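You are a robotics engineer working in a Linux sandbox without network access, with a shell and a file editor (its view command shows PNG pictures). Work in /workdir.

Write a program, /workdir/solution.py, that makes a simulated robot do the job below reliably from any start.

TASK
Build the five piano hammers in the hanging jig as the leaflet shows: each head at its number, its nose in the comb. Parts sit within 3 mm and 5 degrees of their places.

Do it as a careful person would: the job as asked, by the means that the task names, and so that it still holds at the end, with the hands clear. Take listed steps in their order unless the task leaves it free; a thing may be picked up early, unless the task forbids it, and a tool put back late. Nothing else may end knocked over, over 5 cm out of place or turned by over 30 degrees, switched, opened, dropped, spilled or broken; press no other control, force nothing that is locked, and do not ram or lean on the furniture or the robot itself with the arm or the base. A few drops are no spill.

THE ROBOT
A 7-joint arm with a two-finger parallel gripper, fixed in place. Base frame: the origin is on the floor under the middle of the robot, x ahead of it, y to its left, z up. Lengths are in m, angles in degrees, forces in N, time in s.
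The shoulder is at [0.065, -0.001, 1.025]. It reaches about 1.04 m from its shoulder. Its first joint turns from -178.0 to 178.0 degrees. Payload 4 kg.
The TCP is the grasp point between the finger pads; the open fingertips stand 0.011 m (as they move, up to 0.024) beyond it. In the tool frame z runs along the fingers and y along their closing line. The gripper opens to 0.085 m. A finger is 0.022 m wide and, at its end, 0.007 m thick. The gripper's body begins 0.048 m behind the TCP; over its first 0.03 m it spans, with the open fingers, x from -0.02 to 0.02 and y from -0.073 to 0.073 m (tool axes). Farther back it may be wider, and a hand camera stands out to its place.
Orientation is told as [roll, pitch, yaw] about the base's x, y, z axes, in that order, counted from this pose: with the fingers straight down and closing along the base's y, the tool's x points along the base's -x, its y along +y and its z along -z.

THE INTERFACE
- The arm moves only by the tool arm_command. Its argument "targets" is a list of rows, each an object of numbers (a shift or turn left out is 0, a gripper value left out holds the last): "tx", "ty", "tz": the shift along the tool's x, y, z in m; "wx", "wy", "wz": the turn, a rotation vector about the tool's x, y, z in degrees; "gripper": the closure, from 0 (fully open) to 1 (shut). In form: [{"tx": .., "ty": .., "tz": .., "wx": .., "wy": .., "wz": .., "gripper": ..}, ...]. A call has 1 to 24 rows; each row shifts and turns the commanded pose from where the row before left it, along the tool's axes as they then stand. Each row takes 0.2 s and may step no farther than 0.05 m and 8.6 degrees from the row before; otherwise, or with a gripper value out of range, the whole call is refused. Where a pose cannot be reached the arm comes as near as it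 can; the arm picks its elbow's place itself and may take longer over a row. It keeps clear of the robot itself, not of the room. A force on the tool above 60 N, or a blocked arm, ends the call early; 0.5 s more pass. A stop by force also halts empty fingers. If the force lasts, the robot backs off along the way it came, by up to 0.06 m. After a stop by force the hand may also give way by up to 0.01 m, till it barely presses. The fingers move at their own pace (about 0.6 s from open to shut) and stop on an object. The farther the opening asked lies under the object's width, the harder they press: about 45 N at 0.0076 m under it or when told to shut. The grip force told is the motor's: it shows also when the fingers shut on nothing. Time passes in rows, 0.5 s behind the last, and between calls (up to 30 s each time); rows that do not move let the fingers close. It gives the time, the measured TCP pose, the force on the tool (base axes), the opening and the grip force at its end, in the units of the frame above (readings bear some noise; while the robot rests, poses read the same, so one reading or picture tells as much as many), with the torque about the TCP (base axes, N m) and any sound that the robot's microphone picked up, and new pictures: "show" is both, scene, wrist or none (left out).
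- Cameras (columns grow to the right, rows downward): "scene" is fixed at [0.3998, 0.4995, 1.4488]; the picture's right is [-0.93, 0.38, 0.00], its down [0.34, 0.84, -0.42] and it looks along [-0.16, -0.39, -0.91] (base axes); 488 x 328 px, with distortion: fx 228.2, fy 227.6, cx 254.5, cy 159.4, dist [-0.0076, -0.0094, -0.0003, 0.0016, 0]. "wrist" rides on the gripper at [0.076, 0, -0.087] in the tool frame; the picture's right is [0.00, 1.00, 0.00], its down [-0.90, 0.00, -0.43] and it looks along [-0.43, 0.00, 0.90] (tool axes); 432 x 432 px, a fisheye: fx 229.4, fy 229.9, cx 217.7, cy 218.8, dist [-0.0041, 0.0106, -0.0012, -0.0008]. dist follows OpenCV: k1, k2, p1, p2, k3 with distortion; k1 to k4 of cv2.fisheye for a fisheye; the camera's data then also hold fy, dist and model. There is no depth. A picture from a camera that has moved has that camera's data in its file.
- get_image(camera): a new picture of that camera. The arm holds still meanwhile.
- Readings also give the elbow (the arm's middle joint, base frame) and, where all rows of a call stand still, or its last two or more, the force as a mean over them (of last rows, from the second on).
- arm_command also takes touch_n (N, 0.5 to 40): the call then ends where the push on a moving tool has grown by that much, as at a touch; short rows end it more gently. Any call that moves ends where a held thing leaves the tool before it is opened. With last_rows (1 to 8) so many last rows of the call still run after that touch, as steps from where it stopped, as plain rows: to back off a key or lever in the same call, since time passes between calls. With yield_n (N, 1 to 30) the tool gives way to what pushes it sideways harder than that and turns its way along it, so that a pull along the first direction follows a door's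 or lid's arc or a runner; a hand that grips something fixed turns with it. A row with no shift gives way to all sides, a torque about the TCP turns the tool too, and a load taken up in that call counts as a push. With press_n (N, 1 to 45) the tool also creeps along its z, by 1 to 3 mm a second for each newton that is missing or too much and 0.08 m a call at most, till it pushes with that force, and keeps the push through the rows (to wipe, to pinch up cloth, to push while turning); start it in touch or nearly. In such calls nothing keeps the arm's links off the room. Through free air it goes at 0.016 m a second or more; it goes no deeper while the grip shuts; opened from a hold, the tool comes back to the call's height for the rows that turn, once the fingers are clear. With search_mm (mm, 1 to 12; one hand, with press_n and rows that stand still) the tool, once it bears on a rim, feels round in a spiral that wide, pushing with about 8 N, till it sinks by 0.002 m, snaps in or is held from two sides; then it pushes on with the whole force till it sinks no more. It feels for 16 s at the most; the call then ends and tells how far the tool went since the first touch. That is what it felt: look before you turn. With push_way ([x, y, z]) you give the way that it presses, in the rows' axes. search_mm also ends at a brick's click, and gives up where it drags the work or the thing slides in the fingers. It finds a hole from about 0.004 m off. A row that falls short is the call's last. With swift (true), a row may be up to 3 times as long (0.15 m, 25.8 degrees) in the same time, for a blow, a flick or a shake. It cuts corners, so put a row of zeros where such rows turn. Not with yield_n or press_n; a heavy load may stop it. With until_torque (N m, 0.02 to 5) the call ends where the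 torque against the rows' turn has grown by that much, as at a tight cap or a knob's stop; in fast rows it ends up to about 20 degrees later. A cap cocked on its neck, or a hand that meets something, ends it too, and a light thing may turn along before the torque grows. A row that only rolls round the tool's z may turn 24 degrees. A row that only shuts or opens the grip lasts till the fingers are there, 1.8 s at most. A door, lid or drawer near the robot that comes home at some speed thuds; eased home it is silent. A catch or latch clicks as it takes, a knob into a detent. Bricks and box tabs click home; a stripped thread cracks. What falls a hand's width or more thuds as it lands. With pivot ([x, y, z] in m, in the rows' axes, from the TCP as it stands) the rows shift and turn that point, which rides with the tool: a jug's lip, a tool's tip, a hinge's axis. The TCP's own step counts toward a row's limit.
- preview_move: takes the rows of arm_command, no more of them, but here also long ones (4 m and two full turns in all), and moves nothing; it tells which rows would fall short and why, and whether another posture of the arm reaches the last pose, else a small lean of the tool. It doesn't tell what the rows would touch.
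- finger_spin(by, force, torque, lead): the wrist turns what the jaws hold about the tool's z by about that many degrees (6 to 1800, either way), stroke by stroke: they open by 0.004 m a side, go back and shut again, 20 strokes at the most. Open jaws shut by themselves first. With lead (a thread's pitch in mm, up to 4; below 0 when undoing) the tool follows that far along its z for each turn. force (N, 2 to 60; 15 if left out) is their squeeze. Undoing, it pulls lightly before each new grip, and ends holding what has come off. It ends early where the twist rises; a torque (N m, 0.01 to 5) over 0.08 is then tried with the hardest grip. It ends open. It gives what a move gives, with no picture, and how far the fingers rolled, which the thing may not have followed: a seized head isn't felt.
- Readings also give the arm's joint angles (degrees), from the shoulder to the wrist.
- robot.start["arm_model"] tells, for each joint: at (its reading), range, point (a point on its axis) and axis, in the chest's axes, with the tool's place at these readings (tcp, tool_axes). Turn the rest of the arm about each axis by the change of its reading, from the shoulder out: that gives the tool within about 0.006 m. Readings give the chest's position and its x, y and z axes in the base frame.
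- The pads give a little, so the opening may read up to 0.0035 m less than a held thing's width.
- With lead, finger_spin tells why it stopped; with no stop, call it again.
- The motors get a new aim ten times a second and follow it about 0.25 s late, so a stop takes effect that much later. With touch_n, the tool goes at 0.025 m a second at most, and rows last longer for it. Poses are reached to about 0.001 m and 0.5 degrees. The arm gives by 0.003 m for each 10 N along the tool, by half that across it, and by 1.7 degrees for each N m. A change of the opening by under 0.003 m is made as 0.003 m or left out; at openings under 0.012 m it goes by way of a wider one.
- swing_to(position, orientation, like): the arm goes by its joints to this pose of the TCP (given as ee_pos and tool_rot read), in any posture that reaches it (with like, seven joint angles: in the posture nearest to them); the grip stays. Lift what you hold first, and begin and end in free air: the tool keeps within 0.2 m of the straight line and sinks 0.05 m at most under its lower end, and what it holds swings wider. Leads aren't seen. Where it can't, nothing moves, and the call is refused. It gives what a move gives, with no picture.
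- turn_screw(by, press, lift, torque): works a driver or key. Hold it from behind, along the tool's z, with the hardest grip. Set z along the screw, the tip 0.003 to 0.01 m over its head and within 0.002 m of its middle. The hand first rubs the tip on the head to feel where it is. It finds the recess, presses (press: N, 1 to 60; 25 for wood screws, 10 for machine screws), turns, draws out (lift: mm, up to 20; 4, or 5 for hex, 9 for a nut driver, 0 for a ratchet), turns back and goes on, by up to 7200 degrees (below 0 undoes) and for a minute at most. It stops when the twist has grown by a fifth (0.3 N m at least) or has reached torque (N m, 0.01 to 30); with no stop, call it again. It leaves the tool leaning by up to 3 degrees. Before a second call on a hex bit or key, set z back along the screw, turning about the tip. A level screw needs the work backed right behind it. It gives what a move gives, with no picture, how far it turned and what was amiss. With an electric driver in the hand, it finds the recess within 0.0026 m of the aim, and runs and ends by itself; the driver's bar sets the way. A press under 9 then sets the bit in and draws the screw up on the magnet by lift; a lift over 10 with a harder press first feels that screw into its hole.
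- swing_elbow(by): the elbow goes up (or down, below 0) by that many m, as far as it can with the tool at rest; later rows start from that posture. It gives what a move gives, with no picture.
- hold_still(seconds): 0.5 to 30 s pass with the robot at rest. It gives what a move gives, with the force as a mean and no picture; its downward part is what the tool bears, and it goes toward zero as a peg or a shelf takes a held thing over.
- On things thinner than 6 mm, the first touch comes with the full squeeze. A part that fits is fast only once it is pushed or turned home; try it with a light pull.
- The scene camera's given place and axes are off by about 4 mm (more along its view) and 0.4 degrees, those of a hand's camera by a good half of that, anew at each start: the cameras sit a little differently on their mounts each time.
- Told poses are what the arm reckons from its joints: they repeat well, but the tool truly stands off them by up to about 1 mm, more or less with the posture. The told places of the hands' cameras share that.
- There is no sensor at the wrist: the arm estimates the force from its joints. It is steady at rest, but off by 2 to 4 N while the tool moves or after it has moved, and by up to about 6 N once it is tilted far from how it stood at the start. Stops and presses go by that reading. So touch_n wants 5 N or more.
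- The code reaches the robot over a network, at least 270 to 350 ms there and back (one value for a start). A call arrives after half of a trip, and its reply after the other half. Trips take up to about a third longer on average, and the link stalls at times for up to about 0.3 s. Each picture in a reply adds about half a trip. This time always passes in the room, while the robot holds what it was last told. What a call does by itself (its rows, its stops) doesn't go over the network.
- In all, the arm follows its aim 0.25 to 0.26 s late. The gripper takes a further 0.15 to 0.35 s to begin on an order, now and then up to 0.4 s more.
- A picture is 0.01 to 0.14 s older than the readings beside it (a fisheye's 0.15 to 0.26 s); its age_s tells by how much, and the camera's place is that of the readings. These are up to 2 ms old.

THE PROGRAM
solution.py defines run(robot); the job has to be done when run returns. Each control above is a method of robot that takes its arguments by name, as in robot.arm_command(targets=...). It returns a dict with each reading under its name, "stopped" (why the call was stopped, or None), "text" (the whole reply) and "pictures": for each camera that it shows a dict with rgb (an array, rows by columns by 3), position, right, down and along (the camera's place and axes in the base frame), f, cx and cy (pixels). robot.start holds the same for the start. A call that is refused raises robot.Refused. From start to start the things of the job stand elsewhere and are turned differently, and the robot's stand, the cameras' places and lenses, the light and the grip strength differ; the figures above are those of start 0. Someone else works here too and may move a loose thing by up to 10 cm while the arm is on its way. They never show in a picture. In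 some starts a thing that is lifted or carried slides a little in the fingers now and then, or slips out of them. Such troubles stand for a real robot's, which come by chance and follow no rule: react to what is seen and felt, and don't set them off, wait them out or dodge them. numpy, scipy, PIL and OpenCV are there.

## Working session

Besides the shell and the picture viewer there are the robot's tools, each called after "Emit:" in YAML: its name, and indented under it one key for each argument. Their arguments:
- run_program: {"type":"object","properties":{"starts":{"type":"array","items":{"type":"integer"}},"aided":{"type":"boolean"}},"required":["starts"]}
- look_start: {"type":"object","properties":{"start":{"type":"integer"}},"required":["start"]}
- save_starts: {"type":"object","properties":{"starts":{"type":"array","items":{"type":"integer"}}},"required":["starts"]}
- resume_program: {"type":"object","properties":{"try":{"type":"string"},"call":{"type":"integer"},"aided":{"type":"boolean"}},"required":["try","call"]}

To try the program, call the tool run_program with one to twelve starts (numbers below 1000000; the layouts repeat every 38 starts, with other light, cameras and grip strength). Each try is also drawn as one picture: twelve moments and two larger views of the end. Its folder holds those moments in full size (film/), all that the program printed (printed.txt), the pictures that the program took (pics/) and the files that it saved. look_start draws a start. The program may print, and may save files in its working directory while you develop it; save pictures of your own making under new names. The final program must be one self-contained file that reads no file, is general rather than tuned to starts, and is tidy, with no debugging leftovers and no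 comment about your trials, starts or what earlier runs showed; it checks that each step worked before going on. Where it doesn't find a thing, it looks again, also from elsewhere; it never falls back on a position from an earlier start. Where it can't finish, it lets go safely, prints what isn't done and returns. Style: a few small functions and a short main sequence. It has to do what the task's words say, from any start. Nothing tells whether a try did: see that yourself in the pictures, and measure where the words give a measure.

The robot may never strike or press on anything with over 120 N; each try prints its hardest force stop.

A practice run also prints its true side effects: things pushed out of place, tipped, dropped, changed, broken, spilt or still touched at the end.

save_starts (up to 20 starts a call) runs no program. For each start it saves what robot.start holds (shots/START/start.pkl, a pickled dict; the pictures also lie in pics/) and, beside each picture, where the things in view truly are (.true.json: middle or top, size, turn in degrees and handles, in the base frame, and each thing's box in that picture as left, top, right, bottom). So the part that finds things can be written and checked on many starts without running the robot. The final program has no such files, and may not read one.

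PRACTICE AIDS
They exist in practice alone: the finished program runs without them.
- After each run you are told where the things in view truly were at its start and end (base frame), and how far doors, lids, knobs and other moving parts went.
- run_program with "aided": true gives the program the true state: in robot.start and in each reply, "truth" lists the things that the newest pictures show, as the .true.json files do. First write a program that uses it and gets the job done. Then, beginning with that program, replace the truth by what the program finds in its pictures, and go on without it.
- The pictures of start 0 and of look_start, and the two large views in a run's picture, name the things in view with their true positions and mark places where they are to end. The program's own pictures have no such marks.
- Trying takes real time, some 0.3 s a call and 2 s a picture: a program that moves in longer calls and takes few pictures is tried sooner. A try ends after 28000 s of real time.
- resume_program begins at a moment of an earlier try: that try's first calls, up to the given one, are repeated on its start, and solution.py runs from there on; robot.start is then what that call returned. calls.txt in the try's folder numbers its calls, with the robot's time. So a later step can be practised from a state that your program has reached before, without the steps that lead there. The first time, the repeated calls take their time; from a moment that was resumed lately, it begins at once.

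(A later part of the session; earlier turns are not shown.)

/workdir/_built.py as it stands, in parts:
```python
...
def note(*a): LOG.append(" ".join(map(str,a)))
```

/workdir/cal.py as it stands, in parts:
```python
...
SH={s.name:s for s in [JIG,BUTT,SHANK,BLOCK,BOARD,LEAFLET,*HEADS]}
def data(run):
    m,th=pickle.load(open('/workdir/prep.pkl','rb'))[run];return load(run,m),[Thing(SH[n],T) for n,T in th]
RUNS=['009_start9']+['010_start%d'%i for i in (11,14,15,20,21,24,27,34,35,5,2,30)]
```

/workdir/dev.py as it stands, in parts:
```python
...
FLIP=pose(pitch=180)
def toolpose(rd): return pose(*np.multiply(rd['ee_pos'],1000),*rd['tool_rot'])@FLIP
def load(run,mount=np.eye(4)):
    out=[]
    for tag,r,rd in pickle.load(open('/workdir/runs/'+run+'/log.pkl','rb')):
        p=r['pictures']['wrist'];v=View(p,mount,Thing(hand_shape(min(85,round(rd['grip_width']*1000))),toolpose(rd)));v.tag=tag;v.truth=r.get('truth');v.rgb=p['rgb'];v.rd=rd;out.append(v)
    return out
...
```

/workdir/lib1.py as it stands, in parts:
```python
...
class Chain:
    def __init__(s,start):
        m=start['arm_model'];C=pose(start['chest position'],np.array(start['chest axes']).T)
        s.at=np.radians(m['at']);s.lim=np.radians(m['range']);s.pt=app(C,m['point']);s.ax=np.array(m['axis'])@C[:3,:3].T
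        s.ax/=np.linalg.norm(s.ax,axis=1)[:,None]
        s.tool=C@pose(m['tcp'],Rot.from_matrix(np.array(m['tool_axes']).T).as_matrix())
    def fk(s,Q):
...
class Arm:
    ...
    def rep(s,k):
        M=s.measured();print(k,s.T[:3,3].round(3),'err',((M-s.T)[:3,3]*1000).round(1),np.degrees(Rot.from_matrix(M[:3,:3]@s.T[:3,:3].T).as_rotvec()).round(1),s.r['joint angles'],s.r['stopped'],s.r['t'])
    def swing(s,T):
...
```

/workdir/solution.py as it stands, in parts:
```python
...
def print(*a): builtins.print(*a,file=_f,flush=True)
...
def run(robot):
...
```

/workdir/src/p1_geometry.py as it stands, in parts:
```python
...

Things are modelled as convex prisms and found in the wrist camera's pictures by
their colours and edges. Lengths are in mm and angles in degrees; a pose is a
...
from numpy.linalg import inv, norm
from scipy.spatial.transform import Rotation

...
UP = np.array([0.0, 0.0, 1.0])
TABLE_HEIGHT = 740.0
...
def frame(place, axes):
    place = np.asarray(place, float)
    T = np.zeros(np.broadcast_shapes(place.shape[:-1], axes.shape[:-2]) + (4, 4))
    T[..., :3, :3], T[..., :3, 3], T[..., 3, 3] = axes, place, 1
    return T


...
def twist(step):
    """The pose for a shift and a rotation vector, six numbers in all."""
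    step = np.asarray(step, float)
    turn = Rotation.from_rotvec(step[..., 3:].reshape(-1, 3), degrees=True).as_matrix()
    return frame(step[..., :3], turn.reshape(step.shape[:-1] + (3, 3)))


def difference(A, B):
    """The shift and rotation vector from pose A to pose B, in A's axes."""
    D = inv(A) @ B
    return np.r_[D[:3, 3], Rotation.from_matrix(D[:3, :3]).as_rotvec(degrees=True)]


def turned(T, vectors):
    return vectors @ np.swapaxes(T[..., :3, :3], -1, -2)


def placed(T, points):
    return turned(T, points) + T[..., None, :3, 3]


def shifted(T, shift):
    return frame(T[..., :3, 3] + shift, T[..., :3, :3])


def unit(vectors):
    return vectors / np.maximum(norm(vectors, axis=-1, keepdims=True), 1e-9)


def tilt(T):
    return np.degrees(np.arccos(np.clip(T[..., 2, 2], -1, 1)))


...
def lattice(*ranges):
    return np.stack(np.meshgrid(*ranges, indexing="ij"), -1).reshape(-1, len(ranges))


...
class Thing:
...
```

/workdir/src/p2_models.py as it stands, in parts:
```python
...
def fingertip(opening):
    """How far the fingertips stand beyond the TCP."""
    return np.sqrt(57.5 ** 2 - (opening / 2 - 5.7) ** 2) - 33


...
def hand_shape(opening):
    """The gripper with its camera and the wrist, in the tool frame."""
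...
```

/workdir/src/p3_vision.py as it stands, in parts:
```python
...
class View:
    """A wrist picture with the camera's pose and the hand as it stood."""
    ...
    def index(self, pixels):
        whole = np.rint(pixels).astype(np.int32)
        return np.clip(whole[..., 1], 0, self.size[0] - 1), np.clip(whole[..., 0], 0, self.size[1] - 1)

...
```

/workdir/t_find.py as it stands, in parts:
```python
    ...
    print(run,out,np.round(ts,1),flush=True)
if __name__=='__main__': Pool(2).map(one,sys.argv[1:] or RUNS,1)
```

```bash
cd /workdir && cat > src/p4_arm.py <<'E'
# ---------------------------------------------------------------- the arm

FINGERS_DOWN = pose(pitch=180)
FULL_OPENING = 85


class Setback(Exception):
    """A step did not go as planned."""


class Linkage:
    """The arm's seven joints, as the robot describes them; angles are in radians here."""

    SPARE = np.radians([20, 10, 20, 8, 25, 10, 35])
    CENTRING = np.array([0, 0, 1, 0, 0.5, 0, 0])

    def __init__(self, start):
        model = start["arm_model"]
        chest = frame(np.multiply(start["chest position"], 1000), np.transpose(start["chest axes"]))
        tool_axes = Rotation.from_matrix(np.transpose(model["tool_axes"])).as_matrix()
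        self.tool = chest @ frame(np.multiply(model["tcp"], 1000), tool_axes)
        self.points = placed(chest, np.multiply(model["point"], 1000))
        self.axes = unit(turned(chest, np.array(model["axis"])))
        self.angles = np.radians(model["at"])
        self.low, self.high = np.radians(model["range"]).T
        self.base = self.points[0] * (1, 1, 0)

    def forward(self, angles):
        """For each row of angles: the tool's pose, and each joint's place and axis."""
        turn, shift, points, axes = np.tile(np.eye(3), (len(angles), 1, 1)), 0, [], []
        for point, axis, angle in zip(self.points, self.axes, (angles - self.angles).T[..., None, None]):
            points.append(turn @ point + shift)
            axes.append(turn @ axis)
            cross = np.cross(np.eye(3), axis)
            turn = turn @ (np.eye(3) + np.sin(angle) * cross + (1 - np.cos(angle)) * (cross @ cross))
            shift = points[-1] - turn @ point
        return frame(shift, turn) @ self.tool, np.stack(points, 1), np.stack(axes, 1)

    def solve(self, tools, angles):
        """From the given angles on: angles that reach the tool poses, and the strain (huge if out of reach)."""
        for _ in range(35):
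            now, points, axes = self.forward(angles)
            turn = Rotation.from_matrix(turned(tools, now[:, :3, :3]).swapaxes(1, 2).copy().swapaxes(1, 2)).as_rotvec()
            turn = Rotation.from_matrix(tools[:, :3, :3] @ now[:, :3, :3].swapaxes(1, 2)).as_rotvec()
            miss = np.c_[0.4 * (tools - now)[:, :3, 3], 100 * turn]
            slopes = np.concatenate([0.4 * np.cross(axes, now[:, None, :3, 3] - points), 100 * axes], 2)
            beyond = angles - np.clip(angles, self.low + self.SPARE, self.high - self.SPARE)
            stiffness = (beyond != 0) * (1.5 / self.SPARE) ** 2
            strain = ((angles * self.CENTRING) ** 2 + stiffness * beyond ** 2).sum(1) + 10 * (miss ** 2).sum(1)
            normal = slopes @ slopes.swapaxes(1, 2) + (self.CENTRING ** 2 + stiffness + 1)[:, None] * np.eye(7)
            pull = slopes @ miss[..., None] - (angles * self.CENTRING ** 2 + stiffness * beyond)[..., None]
            step = np.linalg.solve(normal, pull)[..., 0]
            angles = np.clip(angles + step / np.maximum(1, abs(step).max(1, keepdims=True) / 0.4), self.low, self.high)
        return angles, strain

    def postures(self, tools, present=None):
        """The easiest angles for each tool pose and their strain; angles near the present ones are preferred."""
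        x, y, _ = (tools[:, :3, 3] - self.base).T
        seeds = np.radians([[[0, 30, 0, 95, 0, 60, roll]] for roll in (100, -100)]) + np.outer(np.arctan2(y, x), np.eye(7)[0])
        angles, strain = self.solve(np.tile(tools, (2, 1, 1)), seeds.reshape(-1, 7))
        effort = strain if present is None else strain + 0.2 * abs(angles - present).max(1)
        best = effort.reshape(2, -1).argmin(0) * len(tools) + np.arange(len(tools))
        return angles[best], strain[best]


class Arm:
    """The robot's controls, with a watch on what the fingers hold."""

    def __init__(self, robot):
        self.robot, self.reading, self.linkage = robot, robot.start, Linkage(robot.start)
        self.mount = np.eye(4)  # the wrist camera's true pose in its told frame
        self.load = None  # the thing in the fingers, in the tool frame

    @property
    def pose(self):
        return pose(*np.multiply(self.reading["ee_pos"], 1000), *self.reading["tool_rot"]) @ FINGERS_DOWN

    @property
    def angles(self):
        return np.radians(self.reading["joint angles"])

    @property
    def opening(self):
        return int(np.clip(round(self.reading["grip_width"] * 1000), 0, FULL_OPENING))

    def order(self, control, **arguments):
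        """Give one order; tells whether it ran to its end."""
        try:
            self.reading = control(**arguments)
        except self.robot.Refused as refusal:
            raise Setback(f"a move was refused: {refusal}") from None
        if self.reading["stopped"]: note("  stopped:", self.reading["stopped"])  #DEV
        if self.load and self.opening < 2:
            self.load, lost = None, self.load
            raise Setback(f"the {lost.shape.name} slipped out of the fingers")
        return not self.reading["stopped"]

    def line(self, goal, step=40, **guards):
        """Move straight by what lies between the measured pose and the goal; tells whether nothing stopped it."""
        start = self.pose
        shift, turn = (goal - start)[:3, 3], difference(start, goal)[3:]
        parts = np.linspace(0, 1, int(max(norm(shift) / step, norm(turn) / 8)) + 2)
        poses = shifted(start @ twist(np.outer(parts, [0, 0, 0, *turn])), np.outer(parts, shift))
        steps = [difference(*pair) / (1000, 1000, 1000, 1, 1, 1) for pair in zip(poses, poses[1:])]
        rows = [dict(zip(("tx", "ty", "tz", "wx", "wy", "wz"), step.tolist())) for step in steps] + [{}]
        return all(self.order(self.robot.arm_command, targets=rows[first:first + 24], **guards)
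                   for first in range(0, len(rows), 24))

    def nudge(self, shift):
        """Shift the commanded pose, whether the tool can follow or not."""
        return self.line(shifted(self.pose, shift), 5)

    def move(self, goal, within=3, **options):
        """Move straight to the goal and correct until the tool is within so many mm of it."""
        for _ in range(4):
            if not self.line(goal, **options):
                raise Setback(f"the hand was stopped: {self.reading['stopped']}")
            miss = difference(self.pose, goal)
            if norm(miss[:3]) < within and norm(miss[3:]) < max(within, 0.7):
                break
        if within < 1: note("  moved", miss.round(1))  #DEV
        if norm(miss) > 5:
            raise Setback("a pose could not be reached")

    def swing(self, tool, angles):
        orientation = Rotation.from_matrix((tool @ inv(FINGERS_DOWN))[:3, :3]).as_euler("xyz", degrees=True)
        if not self.order(self.robot.swing_to, position=(tool[:3, 3] / 1000).tolist(),
                          orientation=orientation.tolist(), like=np.degrees(angles).tolist()):
            raise Setback(f"the arm was stopped: {self.reading['stopped']}")

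    def grip(self, opening):
        self.load = None
        self.order(self.robot.arm_command, targets=[{"gripper": 1 - opening / FULL_OPENING}, {}, {}])

    def look(self):
        self.order(self.robot.arm_command, targets=[{}], show="wrist")
        return View(self.reading["pictures"]["wrist"], self.mount, Thing(hand_shape(self.opening), self.pose))


E
sed -i '/swapaxes(1, 2).copy()/d' src/p4_arm.py
cat > src/p5_plan.py <<'E'
# ---------------------------------------------------------------- planning

@dataclass(eq=False)
class Contact:
    """Two opposite faces of a part that the pads can close on; the pose's y is the closing line."""
    pose: np.ndarray
    width: float
    cost: float = 0


@dataclass(eq=False)
class Reach:
    """How the hand comes down to a part and leaves it: straight up at first, then along a way."""
    cost: float
    part: Thing
    tool: np.ndarray
    opening: int
    way: np.ndarray

    def above(self, height):
        return shifted(self.tool, min(height, STRAIGHT_LIFT) * UP + max(height - STRAIGHT_LIFT, 0) * self.way)

    @property
    def hover(self):
        """The height from which on the hand is free."""
        return max(TABLE_HEIGHT + 215 - self.tool[2, 3], 90)


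STRAIGHT_LIFT = 30
# A part is fitted by its first contact; the others serve to turn it over.
CONTACTS = {head: [Contact(pose(z=1.5), 10.6), Contact(pose(21.1, yaw=90), 77.2, 1), Contact(pose(roll=90), 14.4, 1),
                   Contact(pose(36, roll=90), np.ptp(head.corners[:, 2]), 2)] for head in HEADS}
CONTACTS[BUTT] = [Contact(pose(z=26), 12), Contact(pose(-13, 0, 27, yaw=90), 48, 1), Contact(pose(z=18, roll=90), 36, 1)]
CONTACTS[SHANK] = [Contact(pose(z=104), 5.7), Contact(pose(z=57.5), 5.7, 1)]
# Where on the pads a contact may lie: aside from their middle, and back from their ends.
PAD_SPOTS = lattice([0, -3, 3, -5, 5, -7, 7, -9, 9], [8, 5.5, 3.5, 2.3, 1.3])
PAD_COSTS = (PAD_SPOTS[:, 0] / 6) ** 2 + 8 / PAD_SPOTS[:, 1] - 1


def grasps(contact):
    """Tool poses on a contact, in the part's frame: one row for each direction, one column for each pad spot."""
    directions = np.array([pose(pitch=pitch) @ pose(yaw=yaw) for pitch in range(0, 360, 5) for yaw in (0, 180)])
    spots = np.array([pose(-aside, 0, back - fingertip(contact.width)) for aside, back in PAD_SPOTS])
    return contact.pose @ directions[:, None] @ spots


def alike(thing, either_end=False):
    """All poses in which the thing would look as it does: a shank may be spun, and turned end for end."""
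    if thing.shape is not SHANK:
        return thing.pose[None]
    level = np.degrees(np.arctan2(thing.pose[2, 1], thing.pose[2, 0])) if 20 < tilt(thing.pose) < 160 else 0
    ends = [np.eye(4), pose(z=115, pitch=180)][:1 + either_end]
    return np.array([thing.pose @ pose(yaw=level + spin) @ end for spin in range(0, 360, 30) for end in ends])


def resting_poses(shape):
    """The ways to set a part down, with its middle over the origin; the most useful first."""
    turns = [pose(pitch=90), pose(pitch=60)] if shape is SHANK else [np.eye(4), pose(roll=90), pose(roll=-90)]
    poses = [turn @ pose(*-shape.middle) for turn in turns]
    return [shifted(T, -placed(T, shape.corners)[:, 2].min() * UP) for T in poses]


def lowest(shape, poses):
    """How high above the table the shape is at these poses."""
    return (poses[..., 2, :3] @ shape.corners.T).min(-1) + poses[..., 2, 3] - TABLE_HEIGHT


def lean_cost(tools):
    lean = 180 - tilt(tools)
    return np.where(lean < 72, (lean / 30) ** 2, np.inf)


class Space:
    """The free room over the bench, and the ways to take a part through it."""

    def __init__(self, linkage, things, clutter):
        self.linkage = linkage
        self.fixtures = [thing for thing in things if thing.shape not in PARTS]
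        self.points = np.vstack([clutter] + [placed(thing.pose, thing.shape.cloud) for thing in things])

    def gap(self, shape, T, points=None):
        """How near the shape at this pose comes to anything, up to 30 mm."""
        local = placed(inv(T), self.points if points is None else points)
        local = local[(abs(local - shape.middle) < np.ptp(shape.corners, axis=0) / 2 + 30).all(1)]
        corners = placed(T, shape.corners)
        return min(30, lowest(shape, T), shape.gap(local).min(initial=30),
                   *(fixture.gap(corners).min() for fixture in self.fixtures))

    def is_free(self, tools, opening, load, margin):
        """Whether the hand and its load keep the margin at all these tool poses."""
        return all(self.gap(hand_shape(opening), tool) > margin and
                   (not load or self.gap(load.shape, tool @ load.pose) > margin) for tool in tools)

    def reach(self, part, grasp, width):
        """The safest way for the hand to a part that stands so, or None."""
        tool, best = part.pose @ grasp, None
        shut = self.gap(hand_shape(round(width)), tool)
        if shut < 0.8:
            return None
        points = np.vstack([self.points, placed(part.pose, part.shape.cloud)])
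        slant = -tool[:3, 2] / max(-tool[2, 2], 0.7)
        ways = [(0, 0), slant[:2], (0.5, 0), (-0.5, 0), (0, 0.5), (0, -0.5)]
        for cost, play, way in sorted((extra + (k > 0) + (k > 1), play, (*way, 1))
                                      for extra, play in ((0, 15), (1, 8)) for k, way in enumerate(ways)):
            if best and best.cost <= cost:
                break
            reach = Reach(cost, part, tool, min(round(width + play), FULL_OPENING), np.array(way))
            least = 30
            for height in np.arange(0, reach.hover, 10):
                moved = reach.above(height)
                least = min(least, self.gap(hand_shape(reach.opening), moved, points) + 2.5 * (height == 0))
                if least < 2 or height >= STRAIGHT_LIFT and self.gap(part.shape, moved @ inv(grasp)) < 0.5:
                    break
            else:
                reach.cost += (max(6 - least, 0) / 2) ** 2
                best = min(best or reach, reach, key=lambda reach: reach.cost)
        return best

    def best_reach(self, shape, poses, costs, grasp, width, limit=np.inf):
        """The cheapest reach with this grasp to a part at any of the poses, or None."""
        strain = self.linkage.postures(poses @ grasp)[1]
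        costs, best = np.where(strain < 8, costs + strain, np.inf), None
        for k in np.argsort(costs)[:40]:
            if costs[k] >= limit:
                break
            reach = self.reach(Thing(shape, poses[k]), grasp, width)
            if reach and reach.cost + costs[k] < limit:
                best, limit = reach, reach.cost + costs[k]
                best.cost = limit
        return best

    def placing(self, shape, goals, costs, grasp, width, limit=np.inf):
        """The cheapest reach to set a held part at a goal, raised as the hand needs, the camera toward the robot."""
        tools = goals @ grasp
        rise = max(0, 1.5 - lowest(hand_shape(round(width)), tools[0]))
        outward = (unit(tools[:, :2, 3] - self.linkage.base[:2]) * tools[:, :2, 0]).sum(1)
        return self.best_reach(shape, shifted(goals, rise * UP), costs + 1.5 * (1 + outward), grasp, width, limit)

    def transfer(self, part, contacts, goals, goal_costs):
        """The cheapest contact, pick and placing that take the part to one of the goals, or None."""
        options, starts = [], alike(part, either_end=True)
        for contact in contacts:
            tools, hand = grasps(contact), hand_shape(round(contact.width))
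            tips = lattice([-11, 11], np.multiply([-1, 1], contact.width / 2 + 5), [fingertip(contact.width)])
            rise = np.maximum(1.5 - lowest(hand, goals[0] @ tools), 0)
            spot_costs = np.where(rise < 9, PAD_COSTS + rise / 2, np.inf)
            leans = lean_cost(starts[:, None] @ tools[:, 0]) + lean_cost(goals[0] @ tools[:, 0])
            for start, direction in np.argwhere(leans < np.inf):
                picks = starts[start] @ tools[direction]
                gaps = lowest(hand, picks)
                for fixture in self.fixtures:
                    gaps = np.minimum(gaps, fixture.gap(placed(picks, tips).reshape(-1, 3)).reshape(-1, 4).min(1))
                costs = np.where(gaps > 1, spot_costs[direction] + 1 / np.maximum(gaps, 1), np.inf)
                options.append((contact.cost + leans[start, direction] + costs.min(),
                                contact, starts[start], tools[direction, costs.argmin()]))
        best, limit = None, 40
        for cost, contact, start, grasp in sorted(options, key=lambda option: option[0]):
            if cost + goal_costs.min() >= limit:
                break
            pick = self.best_reach(part.shape, start[None], cost, grasp, contact.width, limit)
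            place = pick and self.placing(part.shape, goals, pick.cost + goal_costs, grasp, contact.width, limit)
            if place:
                best, limit = (contact, pick, place), place.cost - 0.2
        return best

    def free_places(self, spots, origin):
        """Level frames, turned every way, at the roomiest of the spots near the origin; and what each costs."""
        room = KDTree(self.points[:, :2]).query(spots[:, :2])[0]
        radius = norm(spots[:, :2] - self.linkage.base[:2], axis=1)
        costs = (np.maximum(90 - room, 0) / 15) ** 2 + norm(spots - origin, axis=1) / 200
        costs += ((radius - np.clip(radius, 330, 650)) / 30) ** 2
        best, yaws = np.argsort(costs)[:12], range(0, 360, 30)
        return np.array([pose(*spot, yaw=yaw) for spot in spots[best] for yaw in yaws]), np.repeat(costs[best], len(yaws))


E
sed -i 's/^from scipy.spatial.transform import Rotation/from scipy.spatial import KDTree\nfrom scipy.spatial.transform import Rotation/' src/p1_geometry.py
cat > t_plan.py <<'E'
from cal import *
from multiprocessing import Pool
def one(run):
    m,th=pickle.load(open('/workdir/prep.pkl','rb'))[run];Th=[Thing(SH[n],T) for n,T in th];j=Th[0]
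    st=pickle.load(open('shots/%s/start.pkl'%run.split('start')[1],'rb'));L=Linkage(st)
    spots=placed(j.pose,lattice(np.arange(-160,251,20),np.arange(-300,301,20),[0]))
    out=[run]
    for p in Th:
        if p.shape not in PARTS: continue
        t0=time.time();sp=Space(L,[t for t in Th if t is not p],np.zeros((0,3)))
        y=POCKETS[HEADS.index(p.shape)] if p.shape in HEADS else 0
        seat=Thing(p.shape,j.pose@pose(0,y,16 if p.shape is BUTT else 38 if p.shape is SHANK else 150))
        g=alike(seat);r=sp.transfer(p,CONTACTS[p.shape][:1],g,np.zeros(len(g)));kind='direct'
        if not r:
            F,c=sp.free_places(spots,p.middle)
            for k,rest in enumerate(resting_poses(p.shape)):
                r=sp.transfer(p,CONTACTS[p.shape],F@rest,c);kind='rest%d'%k
                if r: break
        if r:
            c,a,b=r;out.append('  %-8s %s w%.0f cost %.1f/%.1f lean %.0f/%.0f open %d/%d way %s/%s %.1fs'%(p.shape.name,kind,c.width,a.cost,b.cost,180-tilt(a.tool),180-tilt(b.tool),a.opening,b.opening,a.way[:2].round(1),b.way[:2].round(1),time.time()-t0))
        else: out.append('  %s NONE %s %.1fs'%(p.shape.name,(inv(j.pose)@p.pose)[:3,3].round(),time.time()-t0))
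    print('\n'.join(out),flush=True)
if __name__=='__main__': Pool(2).map(one,sys.argv[1:] or RUNS,1)
E
export OMP_NUM_THREADS=1 OPENBLAS_NUM_THREADS=1; timeout 500 python t_plan.py 010_start11 010_start2
```

```text
010_start2
  butt     direct w12 cost 0.4/0.6 lean 10/10 open 27/27 way [0 0]/[0 0] 3.1s
  shank    direct w6 cost 0.0/0.3 lean 0/0 open 21/21 way [0 0]/[0 0] 13.1s
  head 1   rest0 w77 cost 2.1/5.6 lean 3/0 open 85/85 way [0 0]/[0 0] 36.7s
  butt     direct w12 cost 0.3/0.5 lean 10/10 open 27/27 way [0 0]/[0 0] 2.1s
  shank    direct w6 cost 0.0/0.3 lean 0/0 open 21/21 way [0 0]/[0 0] 10.2s
  head 22  direct w11 cost 1.4/1.7 lean 10/0 open 26/26 way [0 0]/[0 0] 1.6s
  butt     rest0 w12 cost 0.2/1.2 lean 0/0 open 27/27 way [0 0]/[0 0] 3.9s
  shank    direct w6 cost 0.0/0.3 lean 0/0 open 21/21 way [0 0]/[0 0] 9.2s
  head 44  rest0 w77 cost 1.9/5.5 lean 3/0 open 85/85 way [0 0]/[0 0] 43.2s
  butt     direct w12 cost 0.3/0.5 lean 10/10 open 27/27 way [0 0]/[0 0] 1.7s
  shank    direct w6 cost 0.0/0.3 lean 0/0 open 21/21 way [0 0]/[0 0] 10.0s
  head 66  rest0 w77 cost 1.9/5.2 lean 3/0 open 85/85 way [0 0]/[0 0] 27.8s
  butt     direct w12 cost 0.3/0.5 lean 10/10 open 27/27 way [0 0]/[0 0] 1.7s
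  shank    direct w6 cost 0.0/0.3 lean 0/0 open 21/21 way [0 0]/[0 0] 11.0s
  head 88  rest0 w11 cost 0.8/3.0 lean 7/10 open 26/26 way [0 0]/[0 0] 3.9s
010_start11
  butt     direct w12 cost 1.4/1.6 lean 10/10 open 27/27 way [0 0]/[0 0] 3.0s
  shank    direct w6 cost 0.0/0.3 lean 0/0 open 21/21 way [0 0]/[0 0] 12.6s
  head 1   rest1 w14 cost 4.9/6.9 lean 22/0 open 29/29 way [0 0]/[0 0] 20.7s
  butt     direct w12 cost 0.3/0.5 lean 10/10 open 27/27 way [0 0]/[0 0] 2.3s
  shank    direct w6 cost 0.0/0.3 lean 0/0 open 21/21 way [0 0]/[0 0] 10.9s
  head 22  direct w11 cost 2.3/3.0 lean 19/30 open 26/26 way [0 0]/[0 0] 1.9s
  butt     direct w12 cost 0.9/1.1 lean 10/10 open 27/27 way [0 0]/[0 0] 2.3s
  shank    direct w6 cost 0.0/0.3 lean 0/0 open 21/21 way [0 0]/[0 0] 10.6s
  head 44  rest0 w77 cost 2.1/5.9 lean 3/0 open 85/85 way [0 0]/[0 0] 78.6s
  butt     direct w12 cost 0.1/1.2 lean 5/5 open 27/27 way [0 0]/[0 0] 2.3s
  shank    direct w6 cost 0.0/0.3 lean 0/0 open 21/21 way [0 0]/[0 0] 10.2s
  head 66  rest0 w77 cost 2.0/5.4 lean 3/0 open 85/85 way [0 0]/[0 0] 54.7s
  butt     direct w12 cost 0.3/0.5 lean 10/10 open 27/27 way [0 0]/[0 0] 1.3s
  shank    direct w6 cost 0.0/0.3 lean 0/0 open 21/21 way [0 0]/[0 0] 8.8s
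  head 88  rest0 w11 cost 0.8/3.2 lean 7/10 open 26/26 way [0 0]/[0 0] 4.0s
```

```bash
cd /workdir && python - <<'E'
import re
s=open('src/p5_plan.py').read()
a=s.index('    def transfer(');b=s.index('    def free_places')
s=s[:a]+'''    def pad_spot(self, tools, start, goal, width):
        """Of one direction's grasps, the one that has most pad on the part and clears what is under it; and its cost."""
        hand, picks = hand_shape(round(width)), start @ tools
        tips = placed(picks, lattice([-11, 11], [-width / 2 - 5, width / 2 + 5], [fingertip(width)])).reshape(-1, 3)
        gaps = np.min([lowest(hand, picks)] + [thing.gap(tips).reshape(-1, 4).min(1) for thing in self.fixtures], 0)
        rise = np.maximum(1.5 - lowest(hand, goal @ tools), 0)
        costs = np.where((gaps > 1) & (rise < 9), PAD_COSTS + 1 / np.maximum(gaps, 1) + rise / 2, np.inf)
        return tools[costs.argmin()], costs.min()

    def transfer(self, part, contacts, goals, goal_costs):
        """A good contact, pick and placing that take the part to one of the goals, or None."""
        options, starts = [], alike(part, either_end=True)
        for contact in contacts:
            tools = grasps(contact)
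            leans = contact.cost + lean_cost(starts[:, None] @ tools[:, 0]) + lean_cost(goals[0] @ tools[:, 0])
            options += [(leans[i, k], contact, starts[i], tools[k]) for i, k in np.argwhere(leans < np.inf)]
        best, limit, patience = None, 30, 12
        for cost, contact, start, tools in sorted(options, key=lambda option: option[0]):
            grasp, spot_cost = self.pad_spot(tools, start, goals[0], contact.width)
            pick = self.best_reach(part.shape, start[None], cost + spot_cost, grasp, contact.width, limit)
            place = pick and self.placing(part.shape, goals, pick.cost + goal_costs, grasp, contact.width, limit)
            if place:
                best, limit = (contact, pick, place), place.cost - 0.2
            patience -= bool(best and pick)
            if patience == 0 or cost + goal_costs.min() >= limit:
                break
        return best

'''+s[b:]
s=s.replace('''        strain = self.linkage.postures(poses @ grasp)[1]
''','''        if np.min(costs) >= limit:
            return None
        strain = self.linkage.postures(poses @ grasp)[1]
''').replace('Contact(pose(z=1.5), 10.6)','Contact(pose(z=2.6), 10.6)')
open('src/p5_plan.py','w').write(s)
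E
export OMP_NUM_THREADS=1 OPENBLAS_NUM_THREADS=1; timeout 550 python t_plan.py > v/plan.txt; grep -v "direct w12 cost 0\.\|shank    direct w6 cost 0\.\|direct w11 cost 0\." v/plan.txt; grep "direct" v/plan.txt | awk '{print $1,$NF}' | sort | awk '{s[$1]+=$2;n[$1]++}END{for(k in s)print k,s[k]/n[k]}'
```

```text
009_start9
  head 1   rest1 w14 cost 4.6/7.0 lean 22/0 open 29/29 way [0 0]/[0 0] 12.9s
  butt     rest0 w12 cost 0.1/2.6 lean 0/0 open 27/27 way [0 0]/[0 0] 5.2s
  butt     direct w12 cost 1.5/1.7 lean 10/10 open 27/27 way [0 0]/[0 0] 3.1s
010_start11
  butt     direct w12 cost 1.4/1.6 lean 10/10 open 27/27 way [0 0]/[0 0] 2.5s
  head 1   rest1 w14 cost 4.9/6.9 lean 22/0 open 29/29 way [0 0]/[0 0] 43.6s
  head 22  direct w11 cost 2.1/2.7 lean 14/25 open 26/26 way [0 0]/[0 0] 2.4s
010_start14
  butt     direct w12 cost 2.8/2.9 lean 10/10 open 20/27 way [0 0]/[0 0] 8.0s
  head 1   rest1 w14 cost 5.7/7.3 lean 26/0 open 29/29 way [0 0]/[0 0] 48.9s
  butt     rest0 w12 cost 0.2/2.2 lean 5/5 open 27/27 way [0 0]/[0 0] 9.5s
  head 22  direct w11 cost 1.8/2.4 lean 3/15 open 26/26 way [0 0]/[0 0] 7.1s
  butt     direct w12 cost 1.7/1.8 lean 10/10 open 27/27 way [0 0]/[0 0] 2.3s
010_start15
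  butt     rest0 w48 cost 1.1/2.5 lean 0/0 open 63/63 way [0 0]/[0 0] 6.6s
  head 22  rest0 w77 cost 12.3/14.6 lean 50/40 open 85/85 way [0 0]/[0 0] 40.9s
  butt     rest0 w12 cost 0.1/1.0 lean 0/0 open 27/27 way [0 0]/[0 0] 8.9s
  butt     direct w12 cost 1.5/2.0 lean 25/25 open 27/27 way [0 0]/[0 0] 3.6s
  butt     direct w12 cost 2.3/3.5 lean 5/5 open 27/27 way [0 0]/[0 0] 4.9s
010_start20
  head 1   rest1 w77 cost 5.4/7.1 lean 15/10 open 85/85 way [0 0]/[0 0] 12.5s
  butt     direct w12 cost 2.8/3.2 lean 20/20 open 27/27 way [0 0]/[0 0] 5.3s
010_start21
  head 1   rest0 w77 cost 10.7/15.6 lean 45/45 open 85/85 way [0 0]/[0 0] 18.7s
  head 22  rest0 w77 cost 12.3/15.5 lean 63/25 open 85/85 way [0 0]/[0 0] 17.6s
  butt     direct w12 cost 2.4/3.0 lean 25/25 open 27/27 way [0 0]/[0 0] 2.7s
010_start24
  head 1   rest2 w14 cost 3.0/4.5 lean 1/0 open 29/29 way [0 0]/[0 0] 4.2s
  head 22  rest0 w77 cost 5.2/7.3 lean 13/5 open 85/85 way [0 0]/[0 0] 13.9s
  butt     rest0 w12 cost 0.1/1.2 lean 0/0 open 27/27 way [0 0]/[0 0] 7.3s
010_start27
  head 1   rest0 w77 cost 17.3/22.2 lean 29/70 open 85/85 way [0 0]/[0 0] 6.1s
010_start34
  head 1   rest1 w77 cost 6.1/8.3 lean 5/25 open 85/85 way [0 0]/[0 0] 15.7s
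  head 22  direct w11 cost 1.4/2.1 lean 9/20 open 26/26 way [0 0]/[0 0] 2.3s
010_start35
  head 1   rest2 w40 cost 4.0/6.5 lean 16/0 open 55/55 way [0 0]/[0 0] 7.7s
  head 22  rest0 w77 cost 11.8/16.5 lean 50/40 open 85/85 way [0 0]/[0 0] 31.2s
010_start5
  butt     rest0 w48 cost 1.1/2.1 lean 0/0 open 63/63 way [0 0]/[0 0] 6.1s
  head 22  rest0 w77 cost 13.6/17.6 lean 39/50 open 85/85 way [0 0]/[0 0] 14.1s
  butt     rest0 w12 cost 0.1/0.9 lean 0/0 open 27/27 way [0 0]/[0 0] 6.7s
010_start2
  head 22  direct w11 cost 1.5/1.8 lean 10/0 open 26/26 way [0 0]/[0 0] 2.6s
  butt     rest0 w12 cost 0.2/1.2 lean 0/0 open 27/27 way [0 0]/[0 0] 5.7s
010_start30
  head 22  direct w11 cost 6.6/7.3 lean 12/35 open 26/26 way [0 0]/[0 0] 3.8s
  butt     rest0 w12 cost 0.1/1.1 lean 5/5 open 27/27 way [0 0]/[0 0] 6.5s
shank 2.30923
butt 2.14821
head 1.9
```

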